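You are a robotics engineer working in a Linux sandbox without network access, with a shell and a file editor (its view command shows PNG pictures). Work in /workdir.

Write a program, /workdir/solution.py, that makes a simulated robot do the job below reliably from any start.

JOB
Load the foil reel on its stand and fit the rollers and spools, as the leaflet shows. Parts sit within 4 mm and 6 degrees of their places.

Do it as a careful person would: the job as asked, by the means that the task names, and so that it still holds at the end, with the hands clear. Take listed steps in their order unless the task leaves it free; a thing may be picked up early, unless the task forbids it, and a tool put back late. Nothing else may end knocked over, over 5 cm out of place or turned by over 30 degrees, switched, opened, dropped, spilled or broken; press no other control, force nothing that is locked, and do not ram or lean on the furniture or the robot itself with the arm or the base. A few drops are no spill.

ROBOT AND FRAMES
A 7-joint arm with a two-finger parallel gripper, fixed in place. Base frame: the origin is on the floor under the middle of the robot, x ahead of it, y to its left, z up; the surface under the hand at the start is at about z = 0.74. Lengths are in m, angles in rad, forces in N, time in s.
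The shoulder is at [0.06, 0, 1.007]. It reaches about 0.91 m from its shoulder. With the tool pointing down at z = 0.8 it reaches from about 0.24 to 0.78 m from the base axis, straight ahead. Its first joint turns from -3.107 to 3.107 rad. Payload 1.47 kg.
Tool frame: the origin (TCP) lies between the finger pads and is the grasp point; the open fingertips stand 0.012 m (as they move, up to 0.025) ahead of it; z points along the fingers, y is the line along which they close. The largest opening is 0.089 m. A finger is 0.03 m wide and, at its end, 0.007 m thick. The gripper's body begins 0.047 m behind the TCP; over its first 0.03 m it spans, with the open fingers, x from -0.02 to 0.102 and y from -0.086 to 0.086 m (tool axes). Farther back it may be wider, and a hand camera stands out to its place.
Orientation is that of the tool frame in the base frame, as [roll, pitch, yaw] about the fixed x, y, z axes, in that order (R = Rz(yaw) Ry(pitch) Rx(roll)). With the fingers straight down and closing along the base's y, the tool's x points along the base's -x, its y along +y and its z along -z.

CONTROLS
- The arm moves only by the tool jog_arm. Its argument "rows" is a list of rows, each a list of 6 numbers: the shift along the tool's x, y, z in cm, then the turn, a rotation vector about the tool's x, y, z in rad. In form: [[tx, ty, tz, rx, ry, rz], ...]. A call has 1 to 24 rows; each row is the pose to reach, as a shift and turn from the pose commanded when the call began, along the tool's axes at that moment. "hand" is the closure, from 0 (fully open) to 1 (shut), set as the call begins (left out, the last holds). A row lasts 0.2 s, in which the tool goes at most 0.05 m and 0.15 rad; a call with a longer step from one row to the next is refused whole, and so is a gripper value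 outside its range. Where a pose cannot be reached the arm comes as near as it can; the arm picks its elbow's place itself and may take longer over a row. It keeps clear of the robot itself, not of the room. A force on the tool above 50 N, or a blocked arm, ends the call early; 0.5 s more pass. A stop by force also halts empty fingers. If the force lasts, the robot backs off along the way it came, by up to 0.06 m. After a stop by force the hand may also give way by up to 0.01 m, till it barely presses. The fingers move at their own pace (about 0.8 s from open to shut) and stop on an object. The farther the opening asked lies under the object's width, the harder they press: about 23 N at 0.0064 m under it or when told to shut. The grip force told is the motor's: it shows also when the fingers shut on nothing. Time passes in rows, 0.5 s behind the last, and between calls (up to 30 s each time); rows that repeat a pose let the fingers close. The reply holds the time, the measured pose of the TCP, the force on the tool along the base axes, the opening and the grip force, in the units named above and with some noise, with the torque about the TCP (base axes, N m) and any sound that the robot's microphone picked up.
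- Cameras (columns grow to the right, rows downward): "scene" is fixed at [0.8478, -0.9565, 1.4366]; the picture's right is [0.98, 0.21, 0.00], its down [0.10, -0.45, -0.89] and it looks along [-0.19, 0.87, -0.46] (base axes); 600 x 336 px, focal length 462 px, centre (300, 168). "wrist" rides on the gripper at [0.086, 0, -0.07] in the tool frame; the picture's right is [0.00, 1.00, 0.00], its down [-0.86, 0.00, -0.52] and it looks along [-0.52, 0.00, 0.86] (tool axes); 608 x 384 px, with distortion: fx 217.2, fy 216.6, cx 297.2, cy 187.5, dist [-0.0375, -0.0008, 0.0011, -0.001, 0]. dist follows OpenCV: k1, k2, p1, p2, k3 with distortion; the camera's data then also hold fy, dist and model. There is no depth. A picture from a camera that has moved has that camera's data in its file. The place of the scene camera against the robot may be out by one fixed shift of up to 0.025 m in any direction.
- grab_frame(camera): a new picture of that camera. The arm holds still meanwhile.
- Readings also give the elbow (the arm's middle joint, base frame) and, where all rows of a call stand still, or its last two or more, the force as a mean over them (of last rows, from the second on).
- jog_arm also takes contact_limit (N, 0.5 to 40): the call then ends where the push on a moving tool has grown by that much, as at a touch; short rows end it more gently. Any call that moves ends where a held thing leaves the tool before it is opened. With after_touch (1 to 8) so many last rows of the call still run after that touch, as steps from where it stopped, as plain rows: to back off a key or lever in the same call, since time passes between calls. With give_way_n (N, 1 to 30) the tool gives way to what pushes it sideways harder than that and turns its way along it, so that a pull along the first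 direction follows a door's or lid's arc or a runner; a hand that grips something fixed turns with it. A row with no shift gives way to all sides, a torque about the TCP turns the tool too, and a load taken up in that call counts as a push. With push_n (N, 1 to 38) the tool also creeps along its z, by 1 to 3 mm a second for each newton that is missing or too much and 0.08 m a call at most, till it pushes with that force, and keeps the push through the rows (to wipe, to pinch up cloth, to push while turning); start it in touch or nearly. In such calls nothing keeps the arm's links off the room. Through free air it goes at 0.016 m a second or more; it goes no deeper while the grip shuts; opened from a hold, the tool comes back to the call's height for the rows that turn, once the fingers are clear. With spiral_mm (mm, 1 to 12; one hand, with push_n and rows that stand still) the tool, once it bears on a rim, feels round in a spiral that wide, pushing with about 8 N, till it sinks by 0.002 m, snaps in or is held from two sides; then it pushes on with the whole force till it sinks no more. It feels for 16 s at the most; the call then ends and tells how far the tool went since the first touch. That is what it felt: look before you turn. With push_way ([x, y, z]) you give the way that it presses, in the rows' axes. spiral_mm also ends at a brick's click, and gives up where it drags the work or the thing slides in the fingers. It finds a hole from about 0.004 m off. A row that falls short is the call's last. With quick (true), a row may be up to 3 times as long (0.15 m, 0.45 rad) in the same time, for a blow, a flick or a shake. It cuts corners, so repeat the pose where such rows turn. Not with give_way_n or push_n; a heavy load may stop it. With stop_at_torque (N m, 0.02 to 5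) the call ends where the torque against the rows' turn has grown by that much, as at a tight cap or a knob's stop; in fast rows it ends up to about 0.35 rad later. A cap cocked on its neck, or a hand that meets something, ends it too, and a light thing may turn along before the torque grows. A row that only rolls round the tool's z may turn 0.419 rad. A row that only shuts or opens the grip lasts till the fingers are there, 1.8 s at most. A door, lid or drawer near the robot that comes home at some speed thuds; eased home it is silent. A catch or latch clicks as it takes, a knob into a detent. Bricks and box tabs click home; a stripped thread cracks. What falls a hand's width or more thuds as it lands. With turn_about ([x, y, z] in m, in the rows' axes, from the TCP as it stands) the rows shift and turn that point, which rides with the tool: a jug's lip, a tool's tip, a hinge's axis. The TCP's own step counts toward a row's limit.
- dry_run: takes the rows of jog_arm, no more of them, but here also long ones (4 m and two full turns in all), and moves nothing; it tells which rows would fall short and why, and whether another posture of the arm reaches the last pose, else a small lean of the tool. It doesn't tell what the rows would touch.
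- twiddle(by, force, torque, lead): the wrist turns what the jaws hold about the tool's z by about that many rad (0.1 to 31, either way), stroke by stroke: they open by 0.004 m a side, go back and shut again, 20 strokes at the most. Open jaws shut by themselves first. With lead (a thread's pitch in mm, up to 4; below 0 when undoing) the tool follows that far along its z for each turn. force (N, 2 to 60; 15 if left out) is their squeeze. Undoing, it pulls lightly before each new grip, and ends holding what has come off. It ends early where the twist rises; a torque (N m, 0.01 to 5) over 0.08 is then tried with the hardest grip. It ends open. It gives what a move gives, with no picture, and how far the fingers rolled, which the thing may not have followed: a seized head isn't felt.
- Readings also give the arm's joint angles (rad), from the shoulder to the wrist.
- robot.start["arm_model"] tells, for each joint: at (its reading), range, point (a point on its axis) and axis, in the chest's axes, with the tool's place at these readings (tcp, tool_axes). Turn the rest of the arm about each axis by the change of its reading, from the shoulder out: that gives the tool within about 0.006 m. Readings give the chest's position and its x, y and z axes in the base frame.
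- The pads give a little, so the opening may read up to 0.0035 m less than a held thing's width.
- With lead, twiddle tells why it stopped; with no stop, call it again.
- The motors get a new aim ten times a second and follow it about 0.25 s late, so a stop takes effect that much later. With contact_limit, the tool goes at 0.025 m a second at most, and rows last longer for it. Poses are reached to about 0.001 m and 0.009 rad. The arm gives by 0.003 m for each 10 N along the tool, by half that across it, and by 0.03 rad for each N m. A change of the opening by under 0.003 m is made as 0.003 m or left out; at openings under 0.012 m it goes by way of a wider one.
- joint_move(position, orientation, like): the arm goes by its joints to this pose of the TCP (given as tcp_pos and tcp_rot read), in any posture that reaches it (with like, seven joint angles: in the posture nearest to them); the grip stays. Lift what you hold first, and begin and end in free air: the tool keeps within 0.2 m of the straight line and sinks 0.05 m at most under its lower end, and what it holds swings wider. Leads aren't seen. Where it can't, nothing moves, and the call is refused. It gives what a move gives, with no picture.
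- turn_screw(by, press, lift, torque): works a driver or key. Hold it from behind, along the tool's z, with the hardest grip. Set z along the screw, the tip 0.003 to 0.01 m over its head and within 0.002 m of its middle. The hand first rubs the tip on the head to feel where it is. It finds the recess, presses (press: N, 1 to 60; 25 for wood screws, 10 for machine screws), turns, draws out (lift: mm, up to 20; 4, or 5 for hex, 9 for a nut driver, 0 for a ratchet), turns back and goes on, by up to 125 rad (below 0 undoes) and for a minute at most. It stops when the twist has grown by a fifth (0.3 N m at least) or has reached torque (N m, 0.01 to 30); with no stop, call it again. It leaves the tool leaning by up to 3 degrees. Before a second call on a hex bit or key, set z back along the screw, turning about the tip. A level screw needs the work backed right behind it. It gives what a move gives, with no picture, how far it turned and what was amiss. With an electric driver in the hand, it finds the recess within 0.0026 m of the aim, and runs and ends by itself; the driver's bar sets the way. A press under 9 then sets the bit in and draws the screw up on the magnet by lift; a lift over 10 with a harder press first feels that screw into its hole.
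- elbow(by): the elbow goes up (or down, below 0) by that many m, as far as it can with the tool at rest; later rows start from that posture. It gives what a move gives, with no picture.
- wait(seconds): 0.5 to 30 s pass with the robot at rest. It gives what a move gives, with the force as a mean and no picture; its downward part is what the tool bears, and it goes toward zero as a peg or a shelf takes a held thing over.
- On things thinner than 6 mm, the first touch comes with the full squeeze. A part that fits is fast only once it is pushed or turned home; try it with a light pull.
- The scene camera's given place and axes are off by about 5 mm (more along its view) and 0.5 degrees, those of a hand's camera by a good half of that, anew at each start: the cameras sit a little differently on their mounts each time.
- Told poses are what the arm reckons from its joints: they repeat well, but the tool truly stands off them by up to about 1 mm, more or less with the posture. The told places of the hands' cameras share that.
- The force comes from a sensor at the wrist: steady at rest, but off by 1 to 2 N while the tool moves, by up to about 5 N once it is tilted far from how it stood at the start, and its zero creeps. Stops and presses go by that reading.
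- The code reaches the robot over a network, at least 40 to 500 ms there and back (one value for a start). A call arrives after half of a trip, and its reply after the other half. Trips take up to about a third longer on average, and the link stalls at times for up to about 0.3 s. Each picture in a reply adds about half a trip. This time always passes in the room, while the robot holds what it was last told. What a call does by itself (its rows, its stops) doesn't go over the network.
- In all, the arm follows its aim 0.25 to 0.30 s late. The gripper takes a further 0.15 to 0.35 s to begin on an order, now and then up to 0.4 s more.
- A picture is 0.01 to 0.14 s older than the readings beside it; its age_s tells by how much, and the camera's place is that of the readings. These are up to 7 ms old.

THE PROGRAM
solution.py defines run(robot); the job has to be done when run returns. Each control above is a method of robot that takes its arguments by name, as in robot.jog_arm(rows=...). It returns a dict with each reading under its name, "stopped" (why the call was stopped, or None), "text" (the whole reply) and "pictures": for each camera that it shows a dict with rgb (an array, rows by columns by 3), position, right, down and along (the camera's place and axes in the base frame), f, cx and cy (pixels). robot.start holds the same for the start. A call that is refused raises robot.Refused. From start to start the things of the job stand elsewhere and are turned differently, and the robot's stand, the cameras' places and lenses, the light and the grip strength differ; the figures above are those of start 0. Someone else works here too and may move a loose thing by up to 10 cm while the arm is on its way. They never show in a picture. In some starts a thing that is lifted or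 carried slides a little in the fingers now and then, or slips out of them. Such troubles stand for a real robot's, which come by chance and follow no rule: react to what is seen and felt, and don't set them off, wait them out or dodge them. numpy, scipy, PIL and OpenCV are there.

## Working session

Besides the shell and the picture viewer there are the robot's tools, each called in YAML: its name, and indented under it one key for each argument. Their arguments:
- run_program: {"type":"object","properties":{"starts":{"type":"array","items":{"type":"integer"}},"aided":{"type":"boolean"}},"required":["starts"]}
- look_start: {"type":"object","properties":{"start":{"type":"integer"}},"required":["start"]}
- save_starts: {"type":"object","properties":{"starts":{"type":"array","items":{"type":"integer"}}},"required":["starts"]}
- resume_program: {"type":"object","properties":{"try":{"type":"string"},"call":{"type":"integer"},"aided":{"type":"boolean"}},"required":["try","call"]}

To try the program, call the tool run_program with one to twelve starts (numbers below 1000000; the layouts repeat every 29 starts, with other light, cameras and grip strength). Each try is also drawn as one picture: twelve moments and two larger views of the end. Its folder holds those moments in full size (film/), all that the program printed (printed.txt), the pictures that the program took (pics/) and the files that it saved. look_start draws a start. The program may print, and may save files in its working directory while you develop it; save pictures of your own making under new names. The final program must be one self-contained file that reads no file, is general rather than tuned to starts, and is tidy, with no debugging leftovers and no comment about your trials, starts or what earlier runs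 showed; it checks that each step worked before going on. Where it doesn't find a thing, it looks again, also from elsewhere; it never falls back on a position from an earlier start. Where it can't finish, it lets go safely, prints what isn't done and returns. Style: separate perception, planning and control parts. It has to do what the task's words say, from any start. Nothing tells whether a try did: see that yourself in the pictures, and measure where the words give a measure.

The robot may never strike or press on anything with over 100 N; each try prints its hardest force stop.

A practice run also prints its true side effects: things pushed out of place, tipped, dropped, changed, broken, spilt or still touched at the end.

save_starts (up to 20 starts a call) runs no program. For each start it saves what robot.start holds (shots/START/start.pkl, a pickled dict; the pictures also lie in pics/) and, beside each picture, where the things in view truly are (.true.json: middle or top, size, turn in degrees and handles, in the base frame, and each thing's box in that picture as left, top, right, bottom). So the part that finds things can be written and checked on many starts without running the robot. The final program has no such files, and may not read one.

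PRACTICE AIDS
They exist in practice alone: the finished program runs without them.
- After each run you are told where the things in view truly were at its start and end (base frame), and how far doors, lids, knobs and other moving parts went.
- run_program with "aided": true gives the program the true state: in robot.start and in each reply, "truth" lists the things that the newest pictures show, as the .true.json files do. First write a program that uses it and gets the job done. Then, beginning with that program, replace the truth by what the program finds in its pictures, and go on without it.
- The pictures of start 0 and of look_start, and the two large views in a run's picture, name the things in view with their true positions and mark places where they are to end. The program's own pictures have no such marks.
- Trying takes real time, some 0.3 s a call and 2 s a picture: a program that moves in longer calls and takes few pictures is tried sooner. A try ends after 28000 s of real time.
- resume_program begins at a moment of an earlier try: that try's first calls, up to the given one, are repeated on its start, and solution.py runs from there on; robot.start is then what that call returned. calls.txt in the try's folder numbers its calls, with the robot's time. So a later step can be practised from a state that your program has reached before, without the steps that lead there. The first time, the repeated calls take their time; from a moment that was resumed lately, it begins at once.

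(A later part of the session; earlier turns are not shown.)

```bash
cd /workdir && sed -n 1,520p solution.py
```

```text
"""Loads the foil reel on its stand and fits the rollers and spools.

Lengths are in mm and poses are 4 x 4 matrices, except where the robot is called.
The board frame has x along the shaft (towards its free end), y from the spool
posts towards the shaft and z up; its origin lies under the middle of the board.
"""
import contextlib
import copy
import functools
import itertools

import cv2
import numpy as np
from scipy import ndimage
from scipy.spatial.transform import Rotation

# =============================================================================
# Geometry
# =============================================================================

X, Y, Z = np.eye(3)
rad = np.radians


def unit(v):
    v = np.asarray(v, float)
    return v / np.maximum(np.linalg.norm(v, axis=-1, keepdims=True), 1e-12)


def pose(rotation=None, position=(0, 0, 0)):
    T = np.eye(4)
    if rotation is not None:
        T[:3, :3] = rotation
    T[:3, 3] = position
    return T


def shift(*offset):
    return pose(None, np.ravel(offset))


def turn(vector):
    return pose(cv2.Rodrigues(np.asarray(vector, float))[0])


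def turn_vector(T):
    return Rotation.from_matrix(T[:3, :3]).as_rotvec()


def invert(T):
    return pose(T[:3, :3].T, -T[:3, :3].T @ T[:3, 3])


def apply(T, points):
    return np.asarray(points, float) @ T[:3, :3].T + T[:3, 3]


def nudge(six):
    """The pose made of a shift (first three) and a rotation vector (last three)."""
    return shift(six[:3]) @ turn(six[3:])


def frame(position, z, x=None):
    """A pose with the given z axis whose x axis is as near to x as can be."""
    z = unit(z)
    if x is None or abs(unit(x) @ z) > 0.999:
        x = np.eye(3)[np.argmin(np.abs(z))]
    y = unit(np.cross(z, x))
    return pose(np.column_stack([np.cross(y, z), y, z]), position)


def angle_between(a, b):
    return float(np.arccos(np.clip(unit(a) @ unit(b), -1, 1)))


def angle_of(A, B):
    """The angle by which one pose is turned against the other."""
    return float(np.linalg.norm(turn_vector(invert(A) @ B)))


def is_close(A, B, distance, degrees):
    return np.linalg.norm((A - B)[:3, 3]) < distance and angle_of(A, B) < rad(degrees)


def heading(azimuth, dip):
    return np.array([np.cos(rad(dip)) * np.cos(rad(azimuth)), np.cos(rad(dip)) * np.sin(rad(azimuth)), -np.sin(rad(dip))])


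def between(A, B, share):
    T = A @ turn(share * turn_vector(invert(A) @ B))
    T[:3, 3] = A[:3, 3] + share * (B[:3, 3] - A[:3, 3])
    return T


def tool_pose(reading):
    return pose(Rotation.from_euler("xyz", reading["tcp_rot"]).as_matrix(), 1000 * np.array(reading["tcp_pos"]))


def segment_samples(a, b, spacing):
    count = max(1, int(round(np.linalg.norm(b - a) / spacing)))
    share = (np.arange(count)[:, None] + 0.5) / count
    return a + share * (b - a), np.tile(unit(b - a), (count, 1))


class Lathe:
    """A solid of revolution about its z axis, from a list of (z, radius)."""

    def __init__(self, profile, bore=0.0, at=None):
        self.profile = np.array(profile, float)
        self.bore = bore
        self.at = np.eye(4) if at is None else at
        self.back = invert(self.at)
        self.bands = [(z0, r0, z1, r1) for (z0, r0), (z1, r1)
                      in zip(self.profile, self.profile[1:]) if z1 > z0]
        low, high = self.profile[[0, -1], 0]
        self.middle = apply(self.at, [0, 0, (low + high) / 2])
        radius = self.profile[:, 1].max()
        self.reach = np.hypot((high - low) / 2, radius)
        self.corners = apply(self.at, list(itertools.product((-radius, radius), (-radius, radius), (low, high))))

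    def edges(self, eye, spacing):
        """Points and tangents along the rims and along the outline seen from eye."""
        eye = apply(self.back, eye)
        rims = list(self.profile)
        if self.bore:
            rims += [(self.profile[0, 0], self.bore), (self.profile[-1, 0], self.bore)]
        pieces = []
        for z, r in rims:
            a = np.linspace(0, 2 * np.pi, max(12, int(2 * np.pi * r / spacing)), endpoint=False)
            ring = np.column_stack([np.cos(a), np.sin(a), 0 * a])
            pieces.append((r * ring + z * Z, np.cross(Z, ring)))
        for z0, r0, z1, r1 in self.bands:
            cosine = (r0 + (r1 - r0) * (eye[2] - z0) / (z1 - z0)) / max(np.hypot(*eye[:2]), 1e-6)
            if abs(cosine) < 1 and z1 - z0 > 2:
                for a in np.arctan2(eye[1], eye[0]) + np.arccos(cosine) * np.array([-1, 1]):
                    out = np.array([np.cos(a), np.sin(a), 0])
                    pieces.append(segment_samples(r0 * out + z0 * Z, r1 * out + z1 * Z, spacing))
        points, tangents = (np.vstack(part) for part in zip(*pieces))
        return apply(self.at, points), tangents @ self.at[:3, :3].T

    def hides(self, eye, points, skin=0.2):
        start = apply(self.back, points)
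        way = apply(self.back, eye) - start
        rise = np.where(np.abs(way[:, 2]) < 1e-9, 1e-9, way[:, 2])
        hidden = np.zeros(len(start), bool)
        for z0, r0, z1, r1 in self.bands:
            slope = (r1 - r0) / (z1 - z0)
            t0, t1 = (z0 + skin / 4 - start[:, 2]) / rise, (z1 - skin / 4 - start[:, 2]) / rise
            enter, leave = np.maximum(np.minimum(t0, t1), 0), np.minimum(np.maximum(t0, t1), 1)
            r, dr = r0 - skin + slope * (start[:, 2] - z0), slope * rise
            a = way[:, 0] ** 2 + way[:, 1] ** 2 - dr ** 2
            b = start[:, 0] * way[:, 0] + start[:, 1] * way[:, 1] - r * dr
            c = start[:, 0] ** 2 + start[:, 1] ** 2 - r ** 2
            for t in (enter, leave, np.clip(-b / np.maximum(a, 1e-9), enter, leave)):
                hidden |= (enter < leave) & (a * t * t + 2 * b * t + c < 0)
        return hidden

    def distance(self, points):
        local = apply(self.back, points)
        z, rho = local[..., 2], np.hypot(local[..., 0], local[..., 1])
        nearest = np.inf
        for z0, r0, z1, r1 in self.bands:
            across = rho - np.interp(z, [z0, z1], [r0, r1])
            if self.bore:
                across = np.maximum(across, self.bore - rho)
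            along = np.maximum(z0 - z, z - z1)
            outside = np.hypot(np.maximum(across, 0), np.maximum(along, 0))
            nearest = np.minimum(nearest, outside + np.minimum(np.maximum(across, along), 0))
        return nearest

    def hulls(self):
        """Sets of points whose convex hulls make up the solid."""
        ring = np.array([(np.cos(a), np.sin(a), 0) for a in np.arange(16) * np.pi / 8])
        return [apply(self.at, np.vstack([r0 * ring + z0 * Z, r1 * ring + z1 * Z])) for z0, r0, z1, r1 in self.bands]

    def surface(self, spacing):
        outline = np.vstack([[self.profile[0, 0], self.bore], self.profile, [self.profile[-1, 0], self.bore]])
        points = []
        for a, b in zip(outline, outline[1:]):
            for z, r in np.linspace(a, b, int(np.linalg.norm(b - a) / spacing) + 1, endpoint=False):
                angles = np.linspace(0, 2 * np.pi, max(6, int(2 * np.pi * r / spacing)), endpoint=False)
                points.append(np.column_stack([r * np.cos(angles), r * np.sin(angles), z + 0 * angles]))
        return apply(self.at, np.vstack(points))


class Prism:
    """A convex polygon in its xy plane, drawn out from z = low to z = high."""

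    def __init__(self, polygon, low, high, at=None):
        self.polygon = np.array(polygon, float)
        self.low, self.high = low, high
        self.at = np.eye(4) if at is None else at
        self.back = invert(self.at)
        sides = np.roll(self.polygon, -1, 0) - self.polygon
        normals = unit(sides[:, ::-1] * [1, -1])
        normals *= np.sign(np.sum(normals * (self.polygon - self.polygon.mean(0)), 1))[:, None]
        self.normals = np.vstack([np.column_stack([normals, np.zeros(len(normals))]), -Z, Z])
        self.offsets = np.r_[np.sum(normals * self.polygon, 1), -low, high]
        self.floor, self.roof = (np.column_stack([self.polygon, np.full(len(normals), z)]) for z in (low, high))
        self.corners = apply(self.at, np.vstack([self.floor, self.roof]))
        self.middle = self.corners.mean(0)
        self.reach = np.linalg.norm(self.corners - self.middle, axis=1).max()

    def edges(self, eye, spacing):
        ends = list(zip(self.roof, np.roll(self.roof, -1, 0)))
        if self.high > self.low:
            ends += list(zip(self.floor, np.roll(self.floor, -1, 0))) + list(zip(self.floor, self.roof))
        points, tangents = (np.vstack(part) for part in zip(*(segment_samples(a, b, spacing) for a, b in ends)))
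        return apply(self.at, points), tangents @ self.at[:3, :3].T

    def hides(self, eye, points, skin=0.2):
        start = apply(self.back, points)
        gap = self.offsets - skin - start @ self.normals.T
        rate = (apply(self.back, eye) - start) @ self.normals.T
        t = gap / np.where(np.abs(rate) < 1e-9, 1e-9, rate)
        enter = np.where(rate < -1e-9, t, 0).max(1)
        leave = np.where(rate < -1e-9, 1, t).min(1)
        return np.maximum(enter, 0) < np.minimum(leave, 1)

    def distance(self, points):
        gaps = apply(self.back, points) @ self.normals.T - self.offsets
        across, along = gaps[..., :-2].max(-1), gaps[..., -2:].max(-1)
        return np.hypot(np.maximum(across, 0), np.maximum(along, 0)) + np.minimum(np.maximum(across, along), 0)

    @property
    def hulls(self):
        return [self.corners]

    def surface(self, spacing):
        def steps(a, b):
            return np.linspace(a, b, int(np.ceil(np.linalg.norm(np.subtract(b, a)) / spacing)) + 1)
        rim = np.vstack([steps(a, b)[:-1] for a, b in zip(self.polygon, np.roll(self.polygon, -1, 0))])
        low, high = self.polygon.min(0), self.polygon.max(0)
        grid = np.array(list(itertools.product(steps(low[0], high[0]), steps(low[1], high[1]))))
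        grid = grid[(grid @ self.normals[:-2, :2].T - self.offsets[:-2]).max(1) < -spacing / 3]
        layers = [(rim, z) for z in steps(self.low, self.high)] + [(grid, self.low), (grid, self.high)]
        return apply(self.at, np.vstack([np.column_stack([flat, np.full(len(flat), z)]) for flat, z in layers]))


def box(x0, x1, y0, y1, z0, z1):
    return Prism([(x0, y0), (x1, y0), (x1, y1), (x0, y1)], z0, z1)


ALONG_X = frame([0, 0, 0], X, Y)  # turns a solid's z into x, and its xy plane into the yz plane


# =============================================================================
# Models of the stand, the parts and the hand
# =============================================================================

TABLE_Z, PLATE_Z = -12.0, 12.0
BOARD_LEVEL = 740 - TABLE_Z  # the board's rough height over the floor
BOARD_HALF = np.array([440.0, 175.0])
SHAFT_Y, SHAFT_Z, SHAFT_ROOT, SHAFT_TIP = 80.3, 95.0, -115.3, 80.4
PIN_HOLE = np.array([64.5, SHAFT_Y, SHAFT_Z + 6.8])
FEED_X, FEED_HALF = -31.5, 58.6
FORK_Y, FORK_Z = (-9.8, -54.9), 35.6
POST_Y, POST_TOP = -95.0, 46.0


def on_shaft(x, facing=1):
    return frame([x, SHAFT_Y, SHAFT_Z], facing * X, Z)


def stand_solids():
    plate = Prism([(-123, -111.7), (83, -111.7), (94.6, -100.2), (94.6, 120.6), (83, 132.1),
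                   (-123, 132.1), (-134.6, 120.6), (-134.6, -100.2)], 0, PLATE_Z)
    flank = [(47.6, PLATE_Z), (31.9, 114.4), (15.1, 128.7)]
    upright = Prism([(SHAFT_Y + y, z) for y, z in flank] + [(SHAFT_Y - y, z) for y, z in flank[::-1]],
                    -128.6, -115.8, ALONG_X)
    solids = [plate, upright, box(FEED_X - 35.1, FEED_X + 35.1, -105, -87, PLATE_Z, PLATE_Z),
              Lathe([(SHAFT_ROOT, 10), (58.7, 10)], at=on_shaft(0)),
              box(58.7, 70.3, SHAFT_Y - 6.8, SHAFT_Y + 6.8, SHAFT_Z - 6.8, SHAFT_Z + 6.8),
              Lathe([(0, 2.9)], at=shift(PIN_HOLE)),
              Lathe([(70.3, 10), (76.2, 10), (SHAFT_TIP, 5.8)], at=on_shaft(0))]
    tooth = [(4.4, FORK_Z), (11.9, FORK_Z), (11.9, 51.7), (7, 51.7), (4.4, 47.8)]
    for x in (FEED_X - FEED_HALF, FEED_X + FEED_HALF):
        solids.append(box(x - 2.8, x + 2.8, -71.8, 7, PLATE_Z, FORK_Z))
        solids.append(Lathe([(PLATE_Z, 3.9), (POST_TOP - 1.1, 3.9), (POST_TOP, 2.8)], at=shift(x, POST_Y, 0)))
        for fork, side in itertools.product(FORK_Y, (-1, 1)):
            solids.append(Prism([(fork + side * y, z) for y, z in tooth], x - 2.8, x + 2.8, ALONG_X))
    return solids


def holder_solids():
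    """The pin's block and the spools' pegs on the board."""
    return [box(160.2, 180, -109.8, -90, 0, 25.8), Lathe([(0, 3)], at=shift(170.1, -99.9, 25.8)),
            Lathe([(0, 3.5), (12.8, 3.5)], at=shift(330.3, 60.3, 0)),
            Lathe([(0, 3.5), (12.8, 3.5)], at=shift(390.3, 60.3, 0))]


def cradle_solids():
    """Rough outlines of the wooden chocks that the larger parts wait in."""
    return [box(-198, -174, -116, -88, 0, 14), box(-190, -182, -127, -77, 0, 8),
            box(-345, -315, -70, -39, 0, 4), box(-345, -315, -135, -104, 0, 4), box(246, 264, -120, -80, 0, 6),
            box(-241, -187, 48, 92, 0, 18), box(-232, -222, 30, 110, 0, 12),
            box(322, 376, -107, -63, 0, 18), box(357, 367, -125, -45, 0, 12), box(-393, -297, 22, 113, 0, 12)]


STAND, HOLDERS, CRADLES = stand_solids(), holder_solids(), cradle_solids()
BOARD = box(-BOARD_HALF[0], BOARD_HALF[0], -BOARD_HALF[1], BOARD_HALF[1], TABLE_Z, 0)
BOARD_RIM = box(-BOARD_HALF[0], BOARD_HALF[0], -BOARD_HALF[1], BOARD_HALF[1], -1.2, -1.2)
TABLE = box(-1500, 1500, -1200, 900, -200, TABLE_Z)
LANDMARKS = STAND + HOLDERS + [BOARD_RIM]
LEAFLET_LEFT, LEAFLET_FOOT = -90.0, 218.0


def keep_out(margin):
    """Where the leaflet, with a margin before it, the clutter behind the board and the tray beside it may stand."""
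    foot = LEAFLET_FOOT - margin
    return [Prism([(foot, TABLE_Z), (foot + 185, 265), (700, 265), (700, TABLE_Z)], LEAFLET_LEFT, 700, ALONG_X),
            box(-1000, LEAFLET_LEFT, 380, 700, TABLE_Z, 265), box(-1000, -470, -60, 700, TABLE_Z, 45)]


def on_free_table(spot, slack):
    """Whether a part could lie at the spot, on the board or on the table round it."""
    return -560 < spot[0] < 600 and -230 < spot[1] < (390 if spot[0] < LEAFLET_LEFT else 270) + slack


class Kind:
    """A sort of part: its shape, where it may be gripped, and how it comes to rest.

    sections are (from z, to z, radius) of the stretches that the pads may hold;
    rests are (tilt of the part's z from upright, height of its middle), those to set it down in first;
    balance is the z of its centre of mass; tinted is the profile of its coloured portion, if that is not all of it;
    apparent is the profile that its edges show from some way off, if that is not the true one.
    """

    def __init__(self, name, profile, bore, sections, rests, reversible, balance=0.0, tinted=None, apparent=None):
        self.name, self.profile, self.apparent, self.bore = name, profile, apparent or profile, bore
        self.sections, self.rests, self.reversible, self.balance = sections, rests, reversible, balance
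        self.body, self.tinted = Lathe(profile, bore), Lathe(tinted or profile, bore)
        self.radius = self.body.profile[:, 1].max()
        self.half_length = self.body.profile[-1, 0]
        self.cloud = self.body.surface(max(3.0, self.radius / 6))
        self.skin = self.tinted.surface(max(2.0, self.radius / 12))
        if reversible and tinted:
            self.skin = np.vstack([self.skin, self.skin * [1, 1, -1]])

    def solid(self, at):
        return Lathe(self.profile, self.bore, at)

    def image(self, at):
        return Lathe(self.apparent, self.bore, at)

    def attitudes(self):
        """Poses that point its axis every way, each with whether it rests like that on a flat top."""
        resting = [tilt for tilt, _ in self.rests]
        most = 90 if self.reversible and self is not REEL else 180
        tilts = resting + [tilt for tilt in range(0, most + 1, 15) if min(abs(tilt - rest) for rest in resting) > 7]
        counts = [max(1, round((36 if tilt in resting else 24) * np.sin(rad(tilt)))) for tilt in tilts]
        return [(turn(2 * np.pi * k / count * Z) @ turn(rad(tilt) * Y), tilt in resting)
                for tilt, count in zip(tilts, counts) for k in range(count // 2 if tilt == most == 90 else count)]


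def mirrored(half):
    return [(-z, r) for z, r in half[::-1]] + half


CORK = Kind("cork brake disc", mirrored([(3.1, 30), (4, 29.2)]), 10.3, [(-3.2, 3.2, 30)],
            [(90, 30), (0, 4)], True)
CONE = Kind("core cone", [(-36.5, 18), (-14.5, 18), (-14.5, 54), (-9.5, 54), (-9.5, 37.3), (25.6, 37.3), (36.5, 30.9)],
            11.4, [(-9.5, 25.6, 37.3), (-36.5, -14.5, 18)], [(180, 36.5), (0, 36.5), (116, 44.4), (31, 40.5), (90, 54)],
            False, 5.0)
REEL = Kind("foil reel", mirrored([(48, 60)]), 38, [], [(0, 48), (90, 60)], True, tinted=[(47.9, 60), (48, 60)])
COLLAR = Kind("brass collar", mirrored([(7.1, 19), (8, 18.2)]), 10.2, [(-7.2, 7.2, 19)], [(90, 19), (0, 8)], True)
PIN_HEAD = [(-27, 7), (-24.6, 9), (-12.1, 9)]
PIN = Kind("lock pin", PIN_HEAD + [(-12.1, 3.9), (3.2, 3.9), (3.2, 2.2), (26.9, 2.2)], 0,
           [(-25, -12.5, 9)], [(90, 9), (99, 7), (0, 27)], False, -12.0, PIN_HEAD,
           PIN_HEAD + [(-12.1, 2.15), (3.2, 2.15), (3.2, 1.2), (26.9, 1.2)])  # the bright streak along its polished shank
ROLLER = Kind("guide roller", mirrored([(53.4, 11), (53.4, 4), (65.6, 4)]), 0,
              [(-53, 53, 11), (-53, -25, 11), (25, 53, 11)], [(90, 11)], True)
SPOOL = Kind("edge spool", mirrored([(12.8, 9.6), (12.8, 12.7), (15, 12.7)]), 4.4, [(-15, 15, 12.9)],
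             [(0, 15), (90, 12.9)], True)


class Part:
    """One part of the job: its seat, the straight run that leads there, and what is known of it.

    A part whose seat leaves the fingers little room is let go short of it, for the next one to press home.
    """

    def __init__(self, kind, seat, way, run, cradle=None, short=0.0):
        self.kind, self.seat, self.way, self.run, self.short = kind, seat, way, run, short
        self.goal = shift(-short * way) @ seat
        self.lead_in = [shift(-run * way)]  # the corners of the path to the goal, as moves away from it
        self.threaded = abs(way @ X) > 0.5
        self.cradle = cradle  # where the board has a cradle for it: the first place to look
        self.pose = None      # as last seen; None while it is in the hand or not yet found
        self.lost_at = None   # where it went missing

    def solid(self):
        return self.kind.solid(self.pose)

    def lose(self, at):
        self.pose, self.lost_at = None, at[:3, 3] * [1, 1, 0]

    def errors(self, at):
        """How far a pose lies before the seat and beside the way to it, and by how many degrees it leans."""
        offset = self.seat[:3, 3] - at[:3, 3]
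        lean = np.degrees(angle_between(at[:3, 2], self.seat[:3, 2]))
        return (offset @ self.way, np.linalg.norm(np.cross(offset, self.way)),
                min(lean, 180 - lean) if self.kind.reversible else lean)

    def home_from(self, at):
        """The least move that takes it from a pose near its run to its goal."""
        axis = self.goal[:3, 2] * np.sign(self.goal[:3, 2] @ at[:3, 2])
        return frame(self.goal[:3, 3], axis, at[:3, 0]) @ invert(at)

    @property
    def seated(self):
        if self.pose is None:
            return False
        before, beside, lean = self.errors(self.pose)
        return np.hypot(before, beside) < 3.2 + self.short and lean < 5.5 and (self.kind is not COLLAR or before < 1.4)

    @property
    def cradled(self):
        return self.cradle is not None and np.linalg.norm((self.pose - self.cradle)[:3, 3]) < 5

    @property
    def engaged(self):
        """Whether it sits somewhere on its way to the seat."""
        before, beside, lean = self.errors(self.pose)
        return -5 < before < self.run - 10 and beside < 5 and lean < 10 and self.kind is not ROLLER


def job_parts():
    """The parts in the leaflet's order."""
    def threaded(kind, x, cradle, facing=1, short=0.0):
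        run = SHAFT_TIP + 10 + kind.half_length - x - short
        return Part(kind, on_shaft(x, facing), -X, run, frame(cradle, facing * X, Z), short)

    parts = [threaded(CORK, -111.3, (-186.2, -101.8, 30), short=1.8), threaded(CONE, -70.8, (-215.5, 70.2, 54)),
             threaded(REEL, -32.3, (-344.6, 66.8, 60)), threaded(CONE, 6.2, (350.6, -85, 54), -1, short=1.2),
             threaded(COLLAR, 50.7, (255.1, -99.7, 19)), Part(PIN, frame(PIN_HOLE + 3.2 * Z, -Z, X), -Z, 33)]
    reel, mouth = parts[2], shift(parts[2].goal[:3, 3] - REEL.half_length * X)
    reel.run = 58  # its wide core takes the shaft at a slant, which spares the arm's reach
    reel.lead_in = [shift(reel.run * X), shift(186, -8, 0) @ mouth @ turn(-rad(18) * Z) @ invert(mouth)]
    for fork, cradle in zip(FORK_Y, (-54.2, -119.3)):
        parts.append(Part(ROLLER, frame([FEED_X, fork, FORK_Z + 4], X, Z), -Z, 26, frame([-330.3, cradle, 11], X, Z)))
    for side in (-1, 1):
        parts.append(Part(SPOOL, shift(FEED_X + side * FEED_HALF, POST_Y, PLATE_Z + 15), -Z, 41))
    return parts


MAX_OPENING, PAD_HALF, PAD_LENGTH, LINK = 89.0, 15.0, 37.0, 55.0


def link_angle(opening):
    return np.arcsin((opening / 2 - 9) / LINK)


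def tip_ahead(opening):
    """How far the fingertips stand ahead of the TCP."""
    return LINK * np.cos(link_angle(opening)) - 30


def hull_of_discs(centres, radius):
    angles = np.arange(8) * np.pi / 4
    ring = radius * np.column_stack([np.cos(angles), np.sin(angles)])
    return cv2.convexHull((np.array(centres)[:, None] + ring).reshape(-1, 2).astype(np.float32))[:, 0]


def finger_solids(opening):
    """The pad, its backing and the links of both fingers, in the tool frame."""
    tip = np.array([opening / 2, tip_ahead(opening)])
    swing = link_angle(opening) + rad(22)

    def finger(*corners):
        return tip + np.array(corners) * [1, -1]

    knuckle = [(35, -91), np.array([35, -91]) + 49.6 * np.array([np.sin(swing), np.cos(swing)]), finger((26, 61))[0]]
    pieces = [(finger((0, 0), (7, 0), (7, 39), (0, 39)), PAD_HALF),
              (finger((7, 7), (14.5, 7), (14.5, 42), (7, 42)), 9),
              (finger((4, 40), (15, 39), (33, 56), (33, 66), (22, 69), (4, 52)), 13),
              (hull_of_discs([(20, -76), finger((11, 46))[0]], 6.5), 14), (hull_of_discs(knuckle, 7.5), 7)]
    return [Prism(polygon * [side, 1], -half, half, ALONG_X) for polygon, half in pieces for side in (-1, 1)]


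ACROSS_Y = frame([0, 0, 0], -Y, X)  # turns a solid's xy plane into the xz plane
HOUSING = Prism([(-20, -47), (22, -47), (25, -77), (38, -150), (-38, -150), (-23, -77)], -52, 52, ACROSS_Y)
FITTINGS = [box(-57, -25, -22, 22, -122, -78),
            Prism([(30, -126), (30, -112), (74, -75), (97, -61), (112, -85), (89, -100)], -15, 15, ACROSS_Y)]


@functools.lru_cache(maxsize=None)
def _hand_cloud(opening):
    fingers = [solid.surface(3.5 if k < 4 else 6) for k, solid in enumerate(finger_solids(opening))]
    return np.vstack(fingers + [solid.surface(11) for solid in [HOUSING] + FITTINGS])


def hand_cloud(opening):
    """Points on the hand's surface, in the tool frame."""
    return _hand_cloud(int(round(opening)))


# =============================================================================
# Perception
# =============================================================================

GAMMA = 1.7
BOARD_TINT = np.array([0.07, -0.25, 4.85])
SURE, PLAIN = 0.42, 0.7  # the share of a fit's edges that must show for it to be believed, and for no other to be sought

# Tints are (log red/green, log blue/green, log green) less those of the board: (usual value, spread).
TINTS = {"board": ((0, 0, 0), (0.08, 0.08, 0.6)), "stand": ((-0.44, 0.29, -0.5), (0.13, 0.13, 0.9)),
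         CORK: ((0.33, -0.42, -0.5), (0.08, 0.16, 0.7)), CONE: ((0.95, 0.0, -0.8), (0.25, 0.3, 1.2)),
         REEL: ((0.24, -0.62, -0.75), (0.045, 0.08, 0.6)), COLLAR: ((0.2, -1.15, -0.5), (0.15, 0.35, 1.0)),
         PIN: ((0.14, -1.1, -0.1), (0.12, 0.35, 0.5)), ROLLER: ((-0.09, 0.18, -1.2), (0.045, 0.06, 0.5)),
         SPOOL: ((-0.04, 0.12, 0.2), (0.07, 0.05, 0.35))}
SHEEN = {REEL: np.array([0.1, -0.27, 0])}  # how far the tint of a glossy face deepens or pales with the angle of view


def misfit(tints, name):
    """How far the tints lie from the named one, as a sum of squares in units of its spreads."""
    usual, spread = TINTS[name]
    off = (tints - usual) / spread
```

run_program:
  starts: [241,242,243,244,245,246,247,248,249,250,251,252]
  aided: false

```text
start 241: the program ran to its end; ended at 985 s after 394 calls; force stops 0; side effects: none; picture: runs/042_start241/film.png
truly, at the start (base frame, m): cork brake disc middle [0.27, 0.293, 0.782], turned 45.0 degrees; core cone middle [0.371, 0.435, 0.806], turned 101.0 degrees; core cone middle [0.661, -0.075, 0.806], turned 169.0 degrees; narrow foil reel middle [0.278, 0.525, 0.812], turned 45.0 degrees; brass collar middle [0.583, -0.018, 0.771], turned 45.0 degrees; lock pin middle [0.827, -0.082, 0.747], turned -37.0 degrees; guide roller middle [0.202, 0.428, 0.763], turned -135.0 degrees; edge spool middle [0.678, 0.152, 0.767], turned 26.0 degrees; guide roller middle [0.156, 0.382, 0.763], turned -135.0 degrees; edge spool middle [0.629, 0.127, 0.767], turned 24.0 degrees; reel stand middle [0.467, 0.255, 0.816], turned -45.0 degrees; reel parts board middle [0.474, 0.233, 0.759], turned -45.0 degrees
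truly, at the end (base frame, m): cork brake disc middle [0.451, 0.369, 0.846], turned 45.0 degrees; core cone middle [0.48, 0.34, 0.846], turned -23.0 degrees; core cone middle [0.535, 0.286, 0.846], turned -70.0 degrees; narrow foil reel middle [0.507, 0.313, 0.845], turned 34.0 degrees; brass collar middle [0.566, 0.255, 0.847], turned 45.0 degrees; lock pin middle [0.576, 0.245, 0.857], turned -65.0 degrees; guide roller middle [0.444, 0.25, 0.792], turned 45.0 degrees; edge spool middle [0.426, 0.147, 0.779], turned 18.0 degrees; guide roller middle [0.413, 0.217, 0.792], turned -135.0 degrees; edge spool middle [0.343, 0.23, 0.779], turned 50.0 degrees; reel stand middle [0.467, 0.255, 0.816], turned -45.0 degrees; reel parts board middle [0.474, 0.233, 0.759], turned -45.0 degrees; reel stand leaflet middle [0.857, 0.31, 0.873], turned -43.0 degrees
All parts are in their places.

start 242: the program ran to its end; ended at 1181 s after 461 calls; force stops 0; side effects: none; picture: runs/042_start242/film.png
truly, at the start (base frame, m): cork brake disc middle [0.341, 0.434, 0.782], turned 45.0 degrees; core cone middle [0.442, 0.576, 0.806], turned 101.0 degrees; core cone middle [0.732, 0.067, 0.806], turned 169.0 degrees; narrow foil reel middle [0.348, 0.666, 0.812], turned 45.0 degrees; brass collar middle [0.654, 0.124, 0.771], turned 45.0 degrees; lock pin middle [0.854, 0.063, 0.757], turned -2.0 degrees; guide roller middle [0.273, 0.57, 0.763], turned -135.0 degrees; edge spool middle [0.63, 0.155, 0.767], turned 115.0 degrees; guide roller middle [0.227, 0.524, 0.763], turned -135.0 degrees; edge spool middle [0.737, 0.269, 0.767], turned -104.0 degrees
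truly, at the end (base frame, m): cork brake disc middle [0.521, 0.511, 0.847], turned 45.0 degrees; core cone middle [0.55, 0.483, 0.846], turned -134.0 degrees; core cone middle [0.605, 0.428, 0.847], turned -135.0 degrees; narrow foil reel middle [0.577, 0.456, 0.846], turned -98.0 degrees; brass collar middle [0.637, 0.397, 0.847], turned 45.0 degrees; lock pin middle [0.646, 0.388, 0.857], turned 147.0 degrees; guide roller middle [0.515, 0.391, 0.792], turned 45.0 degrees; edge spool middle [0.413, 0.372, 0.779], turned -173.0 degrees; guide roller middle [0.483, 0.359, 0.792], turned -135.0 degrees; edge spool middle [0.496, 0.29, 0.779], turned 65.0 degrees; reel stand middle [0.536, 0.397, 0.816], turned -45.0 degrees; reel parts board middle [0.544, 0.376, 0.759], turned -45.0 degrees; reel stand leaflet middle [0.926, 0.484, 0.873], turned -29.0 degrees
All parts are in their places.

start 243: the program ran to its end; ended at 807 s after 368 calls; force stops 0; side effects: none; picture: runs/042_start243/film.png
truly, at the start (base frame, m): cork brake disc middle [0.306, 0.328, 0.782], turned 45.0 degrees; core cone middle [0.406, 0.47, 0.806], turned 100.0 degrees; core cone middle [0.697, -0.039, 0.806], turned 170.0 degrees; narrow foil reel middle [0.313, 0.56, 0.812], turned 45.0 degrees; brass collar middle [0.619, 0.018, 0.771], turned 45.0 degrees; lock pin middle [0.791, 0.196, 0.761], turned 179.0 degrees; guide roller middle [0.237, 0.464, 0.763], turned -135.0 degrees; edge spool middle [0.841, 0.071, 0.767], turned 105.0 degrees; guide roller middle [0.191, 0.418, 0.763], turned -135.0 degrees; edge spool middle [0.738, -0.11, 0.767], turned -137.0 degrees
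truly, at the end (base frame, m): cork brake disc middle [0.487, 0.404, 0.847], turned 45.0 degrees; core cone middle [0.516, 0.375, 0.846], turned 45.0 degrees; core cone middle [0.57, 0.321, 0.847], turned -136.0 degrees; narrow foil reel middle [0.543, 0.348, 0.845], turned 44.0 degrees; brass collar middle [0.602, 0.289, 0.847], turned 45.0 degrees; lock pin middle [0.611, 0.28, 0.857], turned -158.0 degrees; guide roller middle [0.48, 0.284, 0.792], turned 45.0 degrees; edge spool middle [0.378, 0.266, 0.779], turned 31.0 degrees; guide roller middle [0.449, 0.252, 0.792], turned -135.0 degrees; edge spool middle [0.461, 0.182, 0.779], turned -147.0 degrees; reel stand middle [0.502, 0.29, 0.816], turned -45.0 degrees; reel parts board middle [0.509, 0.269, 0.759], turned -45.0 degrees; reel stand leaflet middle [0.82, 0.377, 0.873], turned -42.0 degrees
All parts are in their places.

start 244: the program ran to its end; ended at 923 s after 401 calls; force stops 0; side effects: none; picture: runs/042_start244/film.png
truly, at the start (base frame, m): cork brake disc middle [0.341, 0.364, 0.782], turned 45.0 degrees; core cone middle [0.442, 0.506, 0.806], turned 101.0 degrees; core cone middle [0.732, -0.004, 0.806], turned 169.0 degrees; narrow foil reel middle [0.348, 0.596, 0.812], turned 45.0 degrees; brass collar middle [0.654, 0.053, 0.771], turned 45.0 degrees; lock pin middle [0.931, 0.049, 0.749], turned 130.0 degrees; guide roller middle [0.273, 0.499, 0.763], turned -135.0 degrees; edge spool middle [0.713, 0.215, 0.767], turned 50.0 degrees; guide roller middle [0.227, 0.453, 0.763], turned -135.0 degrees; edge spool middle [0.776, 0.283, 0.767], turned -134.0 degrees; reel stand middle [0.537, 0.325, 0.816], turned -45.0 degrees; reel parts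 board middle [0.544, 0.304, 0.759], turned -45.0 degrees
truly, at the end (base frame, m): cork brake disc middle [0.522, 0.439, 0.846], turned 45.0 degrees; core cone middle [0.551, 0.411, 0.846], turned -57.0 degrees; core cone middle [0.606, 0.356, 0.846], turned -25.0 degrees; narrow foil reel middle [0.578, 0.383, 0.845], turned 25.0 degrees; brass collar middle [0.637, 0.325, 0.847], turned 45.0 degrees; lock pin middle [0.646, 0.316, 0.857], turned -53.0 degrees; guide roller middle [0.516, 0.319, 0.792], turned 45.0 degrees; edge spool middle [0.414, 0.301, 0.779], turned 147.0 degrees; guide roller middle [0.483, 0.288, 0.792], turned -135.0 degrees; edge spool middle [0.497, 0.218, 0.779], turned 118.0 degrees; reel stand middle [0.537, 0.325, 0.816], turned -45.0 degrees; reel parts board middle [0.544, 0.304, 0.759], turned -45.0 degrees; reel stand leaflet middle [0.893, 0.358, 0.873], turned -43.0 degrees
All parts are in their places.

start 245: the program ran to its end; ended at 1255 s after 591 calls; force stops 0; side effects: none; picture: runs/042_start245/film.png
truly, at the start (base frame, m): cork brake disc middle [0.306, 0.328, 0.782], turned 45.0 degrees; core cone middle [0.406, 0.47, 0.806], turned 101.0 degrees; core cone middle [0.697, -0.039, 0.806], turned 169.0 degrees; narrow foil reel middle [0.313, 0.56, 0.812], turned 45.0 degrees; brass collar middle [0.619, 0.018, 0.771], turned 45.0 degrees; lock pin middle [0.601, 0.085, 0.761], turned -71.0 degrees; guide roller middle [0.237, 0.464, 0.763], turned -135.0 degrees; edge spool middle [0.886, 0.002, 0.752], turned -134.0 degrees; guide roller middle [0.191, 0.418, 0.763], turned -135.0 degrees; edge spool middle [0.687, 0.141, 0.767], turned 122.0 degrees; reel stand middle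 [0.502, 0.29, 0.816], turned -45.0 degrees; reel parts board middle [0.509, 0.269, 0.759], turned -45.0 degrees
truly, at the end (base frame, m): cork brake disc middle [0.487, 0.404, 0.847], turned 45.0 degrees; core cone middle [0.516, 0.375, 0.846], turned -54.0 degrees; core cone middle [0.57, 0.321, 0.846], turned -33.0 degrees; narrow foil reel middle [0.543, 0.348, 0.845], turned -135.0 degrees; brass collar middle [0.602, 0.289, 0.847], turned 45.0 degrees; lock pin middle [0.611, 0.28, 0.857], turned -144.0 degrees; guide roller middle [0.479, 0.284, 0.792], turned 45.0 degrees; edge spool middle [0.378, 0.265, 0.779], turned 27.0 degrees; guide roller middle [0.448, 0.252, 0.792], turned -135.0 degrees; edge spool middle [0.461, 0.182, 0.779], turned -66.0 degrees; reel stand middle [0.502, 0.29, 0.816], turned -45.0 degrees; reel parts board middle [0.509, 0.269, 0.759], turned -45.0 degrees; reel stand leaflet middle [0.896, 0.316, 0.873], turned -39.0 degrees
foil reel: it slipped out of the fingers.
guide roller: it slipped out of the fingers.
guide roller: it slipped out of the fingers.
All parts are in their places.

start 246: the program ran to its end; ended at 1037 s after 432 calls; force stops 0; side effects: none; picture: runs/042_start246/film.png
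truly, at the start (base frame, m): cork brake disc middle [0.306, 0.328, 0.782], turned 45.0 degrees; core cone middle [0.406, 0.47, 0.806], turned 101.0 degrees; core cone middle [0.697, -0.039, 0.806], turned 169.0 degrees; narrow foil reel middle [0.313, 0.56, 0.812], turned 45.0 degrees; brass collar middle [0.619, 0.018, 0.771], turned 45.0 degrees; lock pin middle [0.769, 0.212, 0.761], turned 102.0 degrees; guide roller middle [0.237, 0.464, 0.763], turned -135.0 degrees; edge spool middle [0.803, -0.09, 0.752], turned -134.0 degrees; guide roller middle [0.191, 0.418, 0.763], turned -135.0 degrees; edge spool middle [0.591, 0.071, 0.767], turned -133.0 degrees; reel parts board middle [0.509, 0.269, 0.759], turned -45.0 degrees; reel stand middle [0.502, 0.29, 0.816], turned -45.0 degrees
truly, at the end (base frame, m): cork brake disc middle [0.487, 0.404, 0.846], turned 45.0 degrees; core cone middle [0.516, 0.375, 0.846], turned 41.0 degrees; core cone middle [0.57, 0.321, 0.846], turned -132.0 degrees; narrow foil reel middle [0.543, 0.348, 0.845], turned 44.0 degrees; brass collar middle [0.602, 0.289, 0.847], turned 45.0 degrees; lock pin middle [0.611, 0.28, 0.857], turned -167.0 degrees; guide roller middle [0.48, 0.284, 0.792], turned 45.0 degrees; edge spool middle [0.461, 0.182, 0.779], turned 73.0 degrees; guide roller middle [0.448, 0.252, 0.792], turned -135.0 degrees; edge spool middle [0.378, 0.265, 0.779], turned 122.0 degrees; reel stand middle [0.502, 0.29, 0.816], turned -45.0 degrees; reel parts board middle [0.509, 0.269, 0.759], turned -45.0 degrees; reel stand leaflet middle [0.826, 0.375, 0.873], turned -45.0 degrees
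All parts are in their places.

start 247: the program ran to its end; ended at 1241 s after 480 calls; force stops 0; side effects: none; picture: runs/042_start247/film.png
truly, at the start (base frame, m): cork brake disc middle [0.341, 0.364, 0.782], turned 45.0 degrees; core cone middle [0.442, 0.506, 0.806], turned 100.0 degrees; core cone middle [0.732, -0.004, 0.806], turned 170.0 degrees; narrow foil reel middle [0.348, 0.596, 0.812], turned 45.0 degrees; brass collar middle [0.654, 0.053, 0.771], turned 45.0 degrees; lock pin middle [0.831, 0.111, 0.761], turned 155.0 degrees; guide roller middle [0.273, 0.499, 0.763], turned -135.0 degrees; edge spool middle [0.651, 0.11, 0.767], turned 111.0 degrees; guide roller middle [0.227, 0.453, 0.763], turned -135.0 degrees; edge spool middle [0.672, 0.206, 0.767], turned -62.0 degrees; reel stand middle [0.537, 0.325, 0.816], turned -45.0 degrees
truly, at the end (base frame, m): cork brake disc middle [0.522, 0.44, 0.846], turned 45.0 degrees; core cone middle [0.55, 0.411, 0.846], turned 6.0 degrees; core cone middle [0.605, 0.357, 0.846], turned -89.0 degrees; narrow foil reel middle [0.578, 0.384, 0.845], turned -135.0 degrees; brass collar middle [0.636, 0.325, 0.847], turned 45.0 degrees; lock pin middle [0.646, 0.316, 0.857], turned 33.0 degrees; guide roller middle [0.515, 0.32, 0.792], turned 45.0 degrees; edge spool middle [0.413, 0.301, 0.779], turned 12.0 degrees; guide roller middle [0.483, 0.289, 0.792], turned -135.0 degrees; edge spool middle [0.496, 0.218, 0.779], turned 14.0 degrees; reel stand middle [0.537, 0.326, 0.816], turned -45.0 degrees; reel parts board middle [0.544, 0.305, 0.759], turned -45.0 degrees; reel stand leaflet middle [0.913, 0.365, 0.873], turned -39.0 degrees
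foil reel: it slipped out of the fingers.
All parts are in their places.

start 248: the program ran to its end; ended at 854 s after 414 calls; force stops 1, the hardest at 50 N; side effects: none; picture: runs/042_start248/film.png
truly, at the start (base frame, m): cork brake disc middle [0.341, 0.293, 0.782], turned 45.0 degrees; core cone middle [0.442, 0.435, 0.806], turned 101.0 degrees; core cone middle [0.732, -0.075, 0.806], turned 169.0 degrees; narrow foil reel middle [0.348, 0.525, 0.812], turned 45.0 degrees; brass collar middle [0.654, -0.018, 0.771], turned 45.0 degrees; lock pin middle [0.717, 0.16, 0.761], turned 108.0 degrees; guide roller middle [0.273, 0.428, 0.763], turned -135.0 degrees; edge spool middle [0.811, 0.129, 0.767], turned 139.0 degrees; guide roller middle [0.227, 0.382, 0.763], turned -135.0 degrees; edge spool middle [0.745, 0.037, 0.767], turned -139.0 degrees; reel stand middle [0.537, 0.255, 0.816], turned -45.0 degrees; reel parts board middle [0.544, 0.233, 0.759], turned -45.0 degrees
truly, at the end (base frame, m): cork brake disc middle [0.52, 0.372, 0.846], turned -133.0 degrees; core cone middle [0.549, 0.344, 0.847], turned 46.0 degrees; core cone middle [0.606, 0.29, 0.847], turned -134.0 degrees; narrow foil reel middle [0.577, 0.317, 0.846], turned 44.0 degrees; brass collar middle [0.638, 0.259, 0.847], turned 46.0 degrees; lock pin middle [0.647, 0.251, 0.857], turned -174.0 degrees; guide roller middle [0.516, 0.251, 0.792], turned 47.0 degrees; edge spool middle [0.415, 0.23, 0.779], turned 8.0 degrees; guide roller middle [0.485, 0.219, 0.792], turned -134.0 degrees; edge spool middle [0.5, 0.15, 0.779], turned 169.0 degrees; reel stand middle [0.538, 0.258, 0.816], turned -44.0 degrees; reel parts board middle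 [0.544, 0.234, 0.759], turned -45.0 degrees; reel stand leaflet middle [0.866, 0.349, 0.873], turned -45.0 degrees
All parts are in their places.

start 249: the program ran to its end; ended at 896 s after 375 calls; force stops 0; side effects: none; picture: runs/042_start249/film.png
truly, at the start (base frame, m): cork brake disc middle [0.27, 0.364, 0.782], turned 45.0 degrees; core cone middle [0.371, 0.506, 0.806], turned 100.0 degrees; core cone middle [0.661, -0.004, 0.806], turned 170.0 degrees; narrow foil reel middle [0.278, 0.596, 0.812], turned 45.0 degrees; brass collar middle [0.583, 0.053, 0.771], turned 45.0 degrees; lock pin middle [0.686, 0.092, 0.761], turned -15.0 degrees; guide roller middle [0.202, 0.499, 0.763], turned -135.0 degrees; edge spool middle [0.745, 0.151, 0.767], turned 90.0 degrees; guide roller middle [0.156, 0.453, 0.763], turned -135.0 degrees; edge spool middle [0.791, 0.037, 0.767], turned -16.0 degrees; reel stand middle [0.467, 0.325, 0.816], turned -45.0 degrees; reel parts board middle [0.474, 0.304, 0.759], turned -45.0 degrees
truly, at the end (base frame, m): cork brake disc middle [0.452, 0.439, 0.846], turned 45.0 degrees; core cone middle [0.48, 0.411, 0.847], turned 45.0 degrees; core cone middle [0.535, 0.356, 0.847], turned -136.0 degrees; narrow foil reel middle [0.508, 0.383, 0.845], turned 45.0 degrees; brass collar middle [0.566, 0.325, 0.847], turned 45.0 degrees; lock pin middle [0.575, 0.315, 0.857], turned -134.0 degrees; guide roller middle [0.444, 0.319, 0.792], turned 45.0 degrees; edge spool middle [0.426, 0.218, 0.779], turned -146.0 degrees; guide roller middle [0.412, 0.289, 0.792], turned -135.0 degrees; edge spool middle [0.343, 0.301, 0.779], turned -58.0 degrees; reel stand middle [0.467,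 0.325, 0.816], turned -45.0 degrees; reel parts board middle [0.474, 0.304, 0.759], turned -45.0 degrees; reel stand leaflet middle [0.824, 0.379, 0.873], turned -42.0 degrees
All parts are in their places.

start 250: the program ran to its end; ended at 1087 s after 521 calls; force stops 0; side effects: none; picture: runs/042_start250/film.png
truly, at the start (base frame, m): cork brake disc middle [0.235, 0.328, 0.782], turned 45.0 degrees; core cone middle [0.336, 0.47, 0.806], turned 100.0 degrees; core cone middle [0.626, -0.039, 0.806], turned 170.0 degrees; narrow foil reel middle [0.242, 0.56, 0.812], turned 45.0 degrees; brass collar middle [0.548, 0.018, 0.771], turned 45.0 degrees; lock pin middle [0.722, 0.2, 0.761], turned -28.0 degrees; guide roller middle [0.167, 0.464, 0.763], turned -135.0 degrees; edge spool middle [0.625, 0.198, 0.767], turned 117.0 degrees; guide roller middle [0.121, 0.418, 0.763], turned -135.0 degrees; edge spool middle [0.852, 0.039, 0.755], turned 94.0 degrees; reel stand middle [0.431, 0.29, 0.816], turned -45.0 degrees; reel parts board middle [0.438, 0.269, 0.759], turned -45.0 degrees
truly, at the end (base frame, m): cork brake disc middle [0.416, 0.404, 0.846], turned 45.0 degrees; core cone middle [0.445, 0.375, 0.846], turned 10.0 degrees; core cone middle [0.499, 0.321, 0.846], turned -116.0 degrees; narrow foil reel middle [0.472, 0.348, 0.845], turned -135.0 degrees; brass collar middle [0.531, 0.289, 0.847], turned 45.0 degrees; lock pin middle [0.54, 0.28, 0.857], turned -135.0 degrees; guide roller middle [0.409, 0.284, 0.792], turned 45.0 degrees; edge spool middle [0.39, 0.182, 0.779], turned -69.0 degrees; guide roller middle [0.378, 0.251, 0.792], turned -135.0 degrees; edge spool middle [0.308, 0.265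, 0.779], turned 176.0 degrees; reel stand middle [0.431, 0.29, 0.816], turned -45.0 degrees; reel parts board middle [0.438, 0.269, 0.759], turned -45.0 degrees; reel stand leaflet middle [0.787, 0.368, 0.873], turned -36.0 degrees
foil reel: it slipped out of the fingers.
foil reel: the arm was stopped on its way.
brass collar: it slipped out of the fingers.
brass collar: it slipped out of the fingers.
All parts are in their places.

start 251: the program ran to its end; ended at 879 s after 372 calls; force stops 0; side effects: none; picture: runs/042_start251/film.png
truly, at the start (base frame, m): cork brake disc middle [0.306, 0.399, 0.782], turned 45.0 degrees; core cone middle [0.406, 0.541, 0.806], turned 99.0 degrees; core cone middle [0.697, 0.032, 0.806], turned 171.0 degrees; narrow foil reel middle [0.313, 0.631, 0.812], turned 45.0 degrees; brass collar middle [0.619, 0.088, 0.771], turned 45.0 degrees; lock pin middle [0.656, 0.184, 0.761], turned 176.0 degrees; guide roller middle [0.237, 0.534, 0.763], turned -135.0 degrees; edge spool middle [0.848, 0.135, 0.767], turned -82.0 degrees; guide roller middle [0.191, 0.488, 0.763], turned -135.0 degrees; edge spool middle [0.582, 0.189, 0.767], turned 56.0 degrees; reel stand middle [0.502, 0.361, 0.816], turned -45.0 degrees; reel parts board middle [0.509, 0.339, 0.759], turned -45.0 degrees
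truly, at the end (base frame, m): cork brake disc middle [0.487, 0.475, 0.846], turned 45.0 degrees; core cone middle [0.516, 0.446, 0.846], turned -11.0 degrees; core cone middle [0.57, 0.392, 0.846], turned 17.0 degrees; narrow foil reel middle [0.543, 0.419, 0.845], turned -84.0 degrees; brass collar middle [0.602, 0.36, 0.847], turned 45.0 degrees; lock pin middle [0.611, 0.351, 0.857], turned 171.0 degrees; guide roller middle [0.48, 0.354, 0.792], turned 45.0 degrees; edge spool middle [0.378, 0.336, 0.779], turned 142.0 degrees; guide roller middle [0.448, 0.323, 0.792], turned -135.0 degrees; edge spool middle [0.461, 0.253, 0.779], turned 1.0 degrees; reel stand middle [0.502, 0.361, 0.816], turned -45.0 degrees; reel parts board middle [0.509, 0.34, 0.759], turned -45.0 degrees; reel stand leaflet middle [0.903, 0.418, 0.873], turned -54.0 degrees
All parts are in their places.

start 252: the program ran to its end; ended at 898 s after 397 calls; force stops 0; side effects: none; picture: runs/042_start252/film.png
truly, at the start (base frame, m): cork brake disc middle [0.27, 0.364, 0.782], turned 45.0 degrees; core cone middle [0.371, 0.506, 0.806], turned 101.0 degrees; core cone middle [0.661, -0.004, 0.806], turned 169.0 degrees; narrow foil reel middle [0.278, 0.596, 0.812], turned 45.0 degrees; brass collar middle [0.583, 0.053, 0.771], turned 45.0 degrees; lock pin middle [0.62, 0.173, 0.761], turned 63.0 degrees; guide roller middle [0.202, 0.499, 0.763], turned -135.0 degrees; edge spool middle [0.806, -0.036, 0.752], turned -138.0 degrees; guide roller middle [0.156, 0.453, 0.763], turned -135.0 degrees; edge spool middle [0.665, 0.194, 0.767], turned -177.0 degrees; reel parts board middle [0.474, 0.304, 0.759], turned -45.0 degrees; reel stand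 middle [0.467, 0.325, 0.816], turned -45.0 degrees
truly, at the end (base frame, m): cork brake disc middle [0.452, 0.439, 0.847], turned 45.0 degrees; core cone middle [0.48, 0.411, 0.846], turned -10.0 degrees; core cone middle [0.535, 0.356, 0.846], turned 17.0 degrees; narrow foil reel middle [0.508, 0.384, 0.845], turned -79.0 degrees; brass collar middle [0.566, 0.325, 0.847], turned 45.0 degrees; lock pin middle [0.575, 0.316, 0.857], turned -132.0 degrees; guide roller middle [0.445, 0.32, 0.792], turned 45.0 degrees; edge spool middle [0.425, 0.218, 0.779], turned -151.0 degrees; guide roller middle [0.412, 0.288, 0.792], turned -135.0 degrees; edge spool middle [0.343, 0.301, 0.779], turned -75.0 degrees; reel stand middle [0.467, 0.326, 0.816], turned -45.0 degrees; reel parts board middle [0.474, 0.304, 0.759], turned -45.0 degrees; reel stand leaflet middle [0.851, 0.363, 0.873], turned -38.0 degrees
All parts are in their places.
```

```bash
cd /workdir && ls runs/042_start248 && head -c 1500 runs/042_start248/calls.txt && echo ... && grep -n -i "force\|stop" runs/042_start248/calls.txt | head -20; echo; grep -n -i "force\|stop\|block" runs/042_start250/calls.txt | head -20
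```

```text
calls.txt
film
film.png
pics
printed.txt
solution.py
1 5.6 s joint_move
2 7.8 s joint_move
3 10.4 s jog_arm
4 10.4 s grab_frame
5 13.7 s jog_arm
6 15.2 s joint_move
7 15.2 s grab_frame
8 18.2 s joint_move
9 20.6 s joint_move
10 20.7 s grab_frame
11 23.6 s joint_move
12 26.1 s joint_move
13 27.2 s joint_move
14 28.9 s jog_arm
15 29.0 s grab_frame
16 37.8 s jog_arm
17 40.8 s joint_move
18 40.9 s grab_frame
19 45.0 s joint_move
20 45.1 s grab_frame
21 56.1 s joint_move
22 57.9 s joint_move
23 58.7 s jog_arm
24 60.5 s jog_arm
25 60.5 s grab_frame
26 63.9 s jog_arm
27 66.9 s jog_arm
28 68.3 s joint_move
29 72.1 s jog_arm
30 72.1 s grab_frame
31 73.5 s jog_arm
32 75.9 s jog_arm
33 78.1 s jog_arm
34 80.0 s jog_arm
35 81.1 s wait
36 83.4 s jog_arm
37 87.9 s jog_arm
38 91.1 s jog_arm
39 92.0 s joint_move
40 95.8 s jog_arm
41 95.9 s grab_frame
42 97.2 s jog_arm
43 98.2 s wait
44 103.6 s jog_arm
45 109.0 s jog_arm
46 114.4 s jog_arm
47 118.8 s jog_arm
48 123.2 s jog_arm
49 127.6 s jog_arm
50 129.8 s jog_arm
51 132.9 s jog_arm
52 133.7 s jog_arm
53 134.9 s jog_arm
54 137.7 s jog_arm
55 137.8 s grab_frame
56 139.8 s jog_arm
57 143.4 s joint_move
58 143.5 s grab_frame
59 146.2 s joint_move
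60 146.2 s grab_frame
61 148.9 s jog_arm
62 152.2 s joint_move
63 155.0 s joint_move
64 157.6 s jog_arm
65 157.6 s grab_frame
66 159.2 s jog_arm
67 161.6 s jog_arm
68 164.0 s jog_arm
69 165.9 s jog_arm
70 167.0 s wait
71 169.3 s jog_arm
72 172.0 s jog_arm
73 173.8 s jog_arm
74 177.8 s jog_arm
75 178.6 s jog_arm
76 183.8 s jog_arm
77 183.8 s grab_frame
78 1...
```

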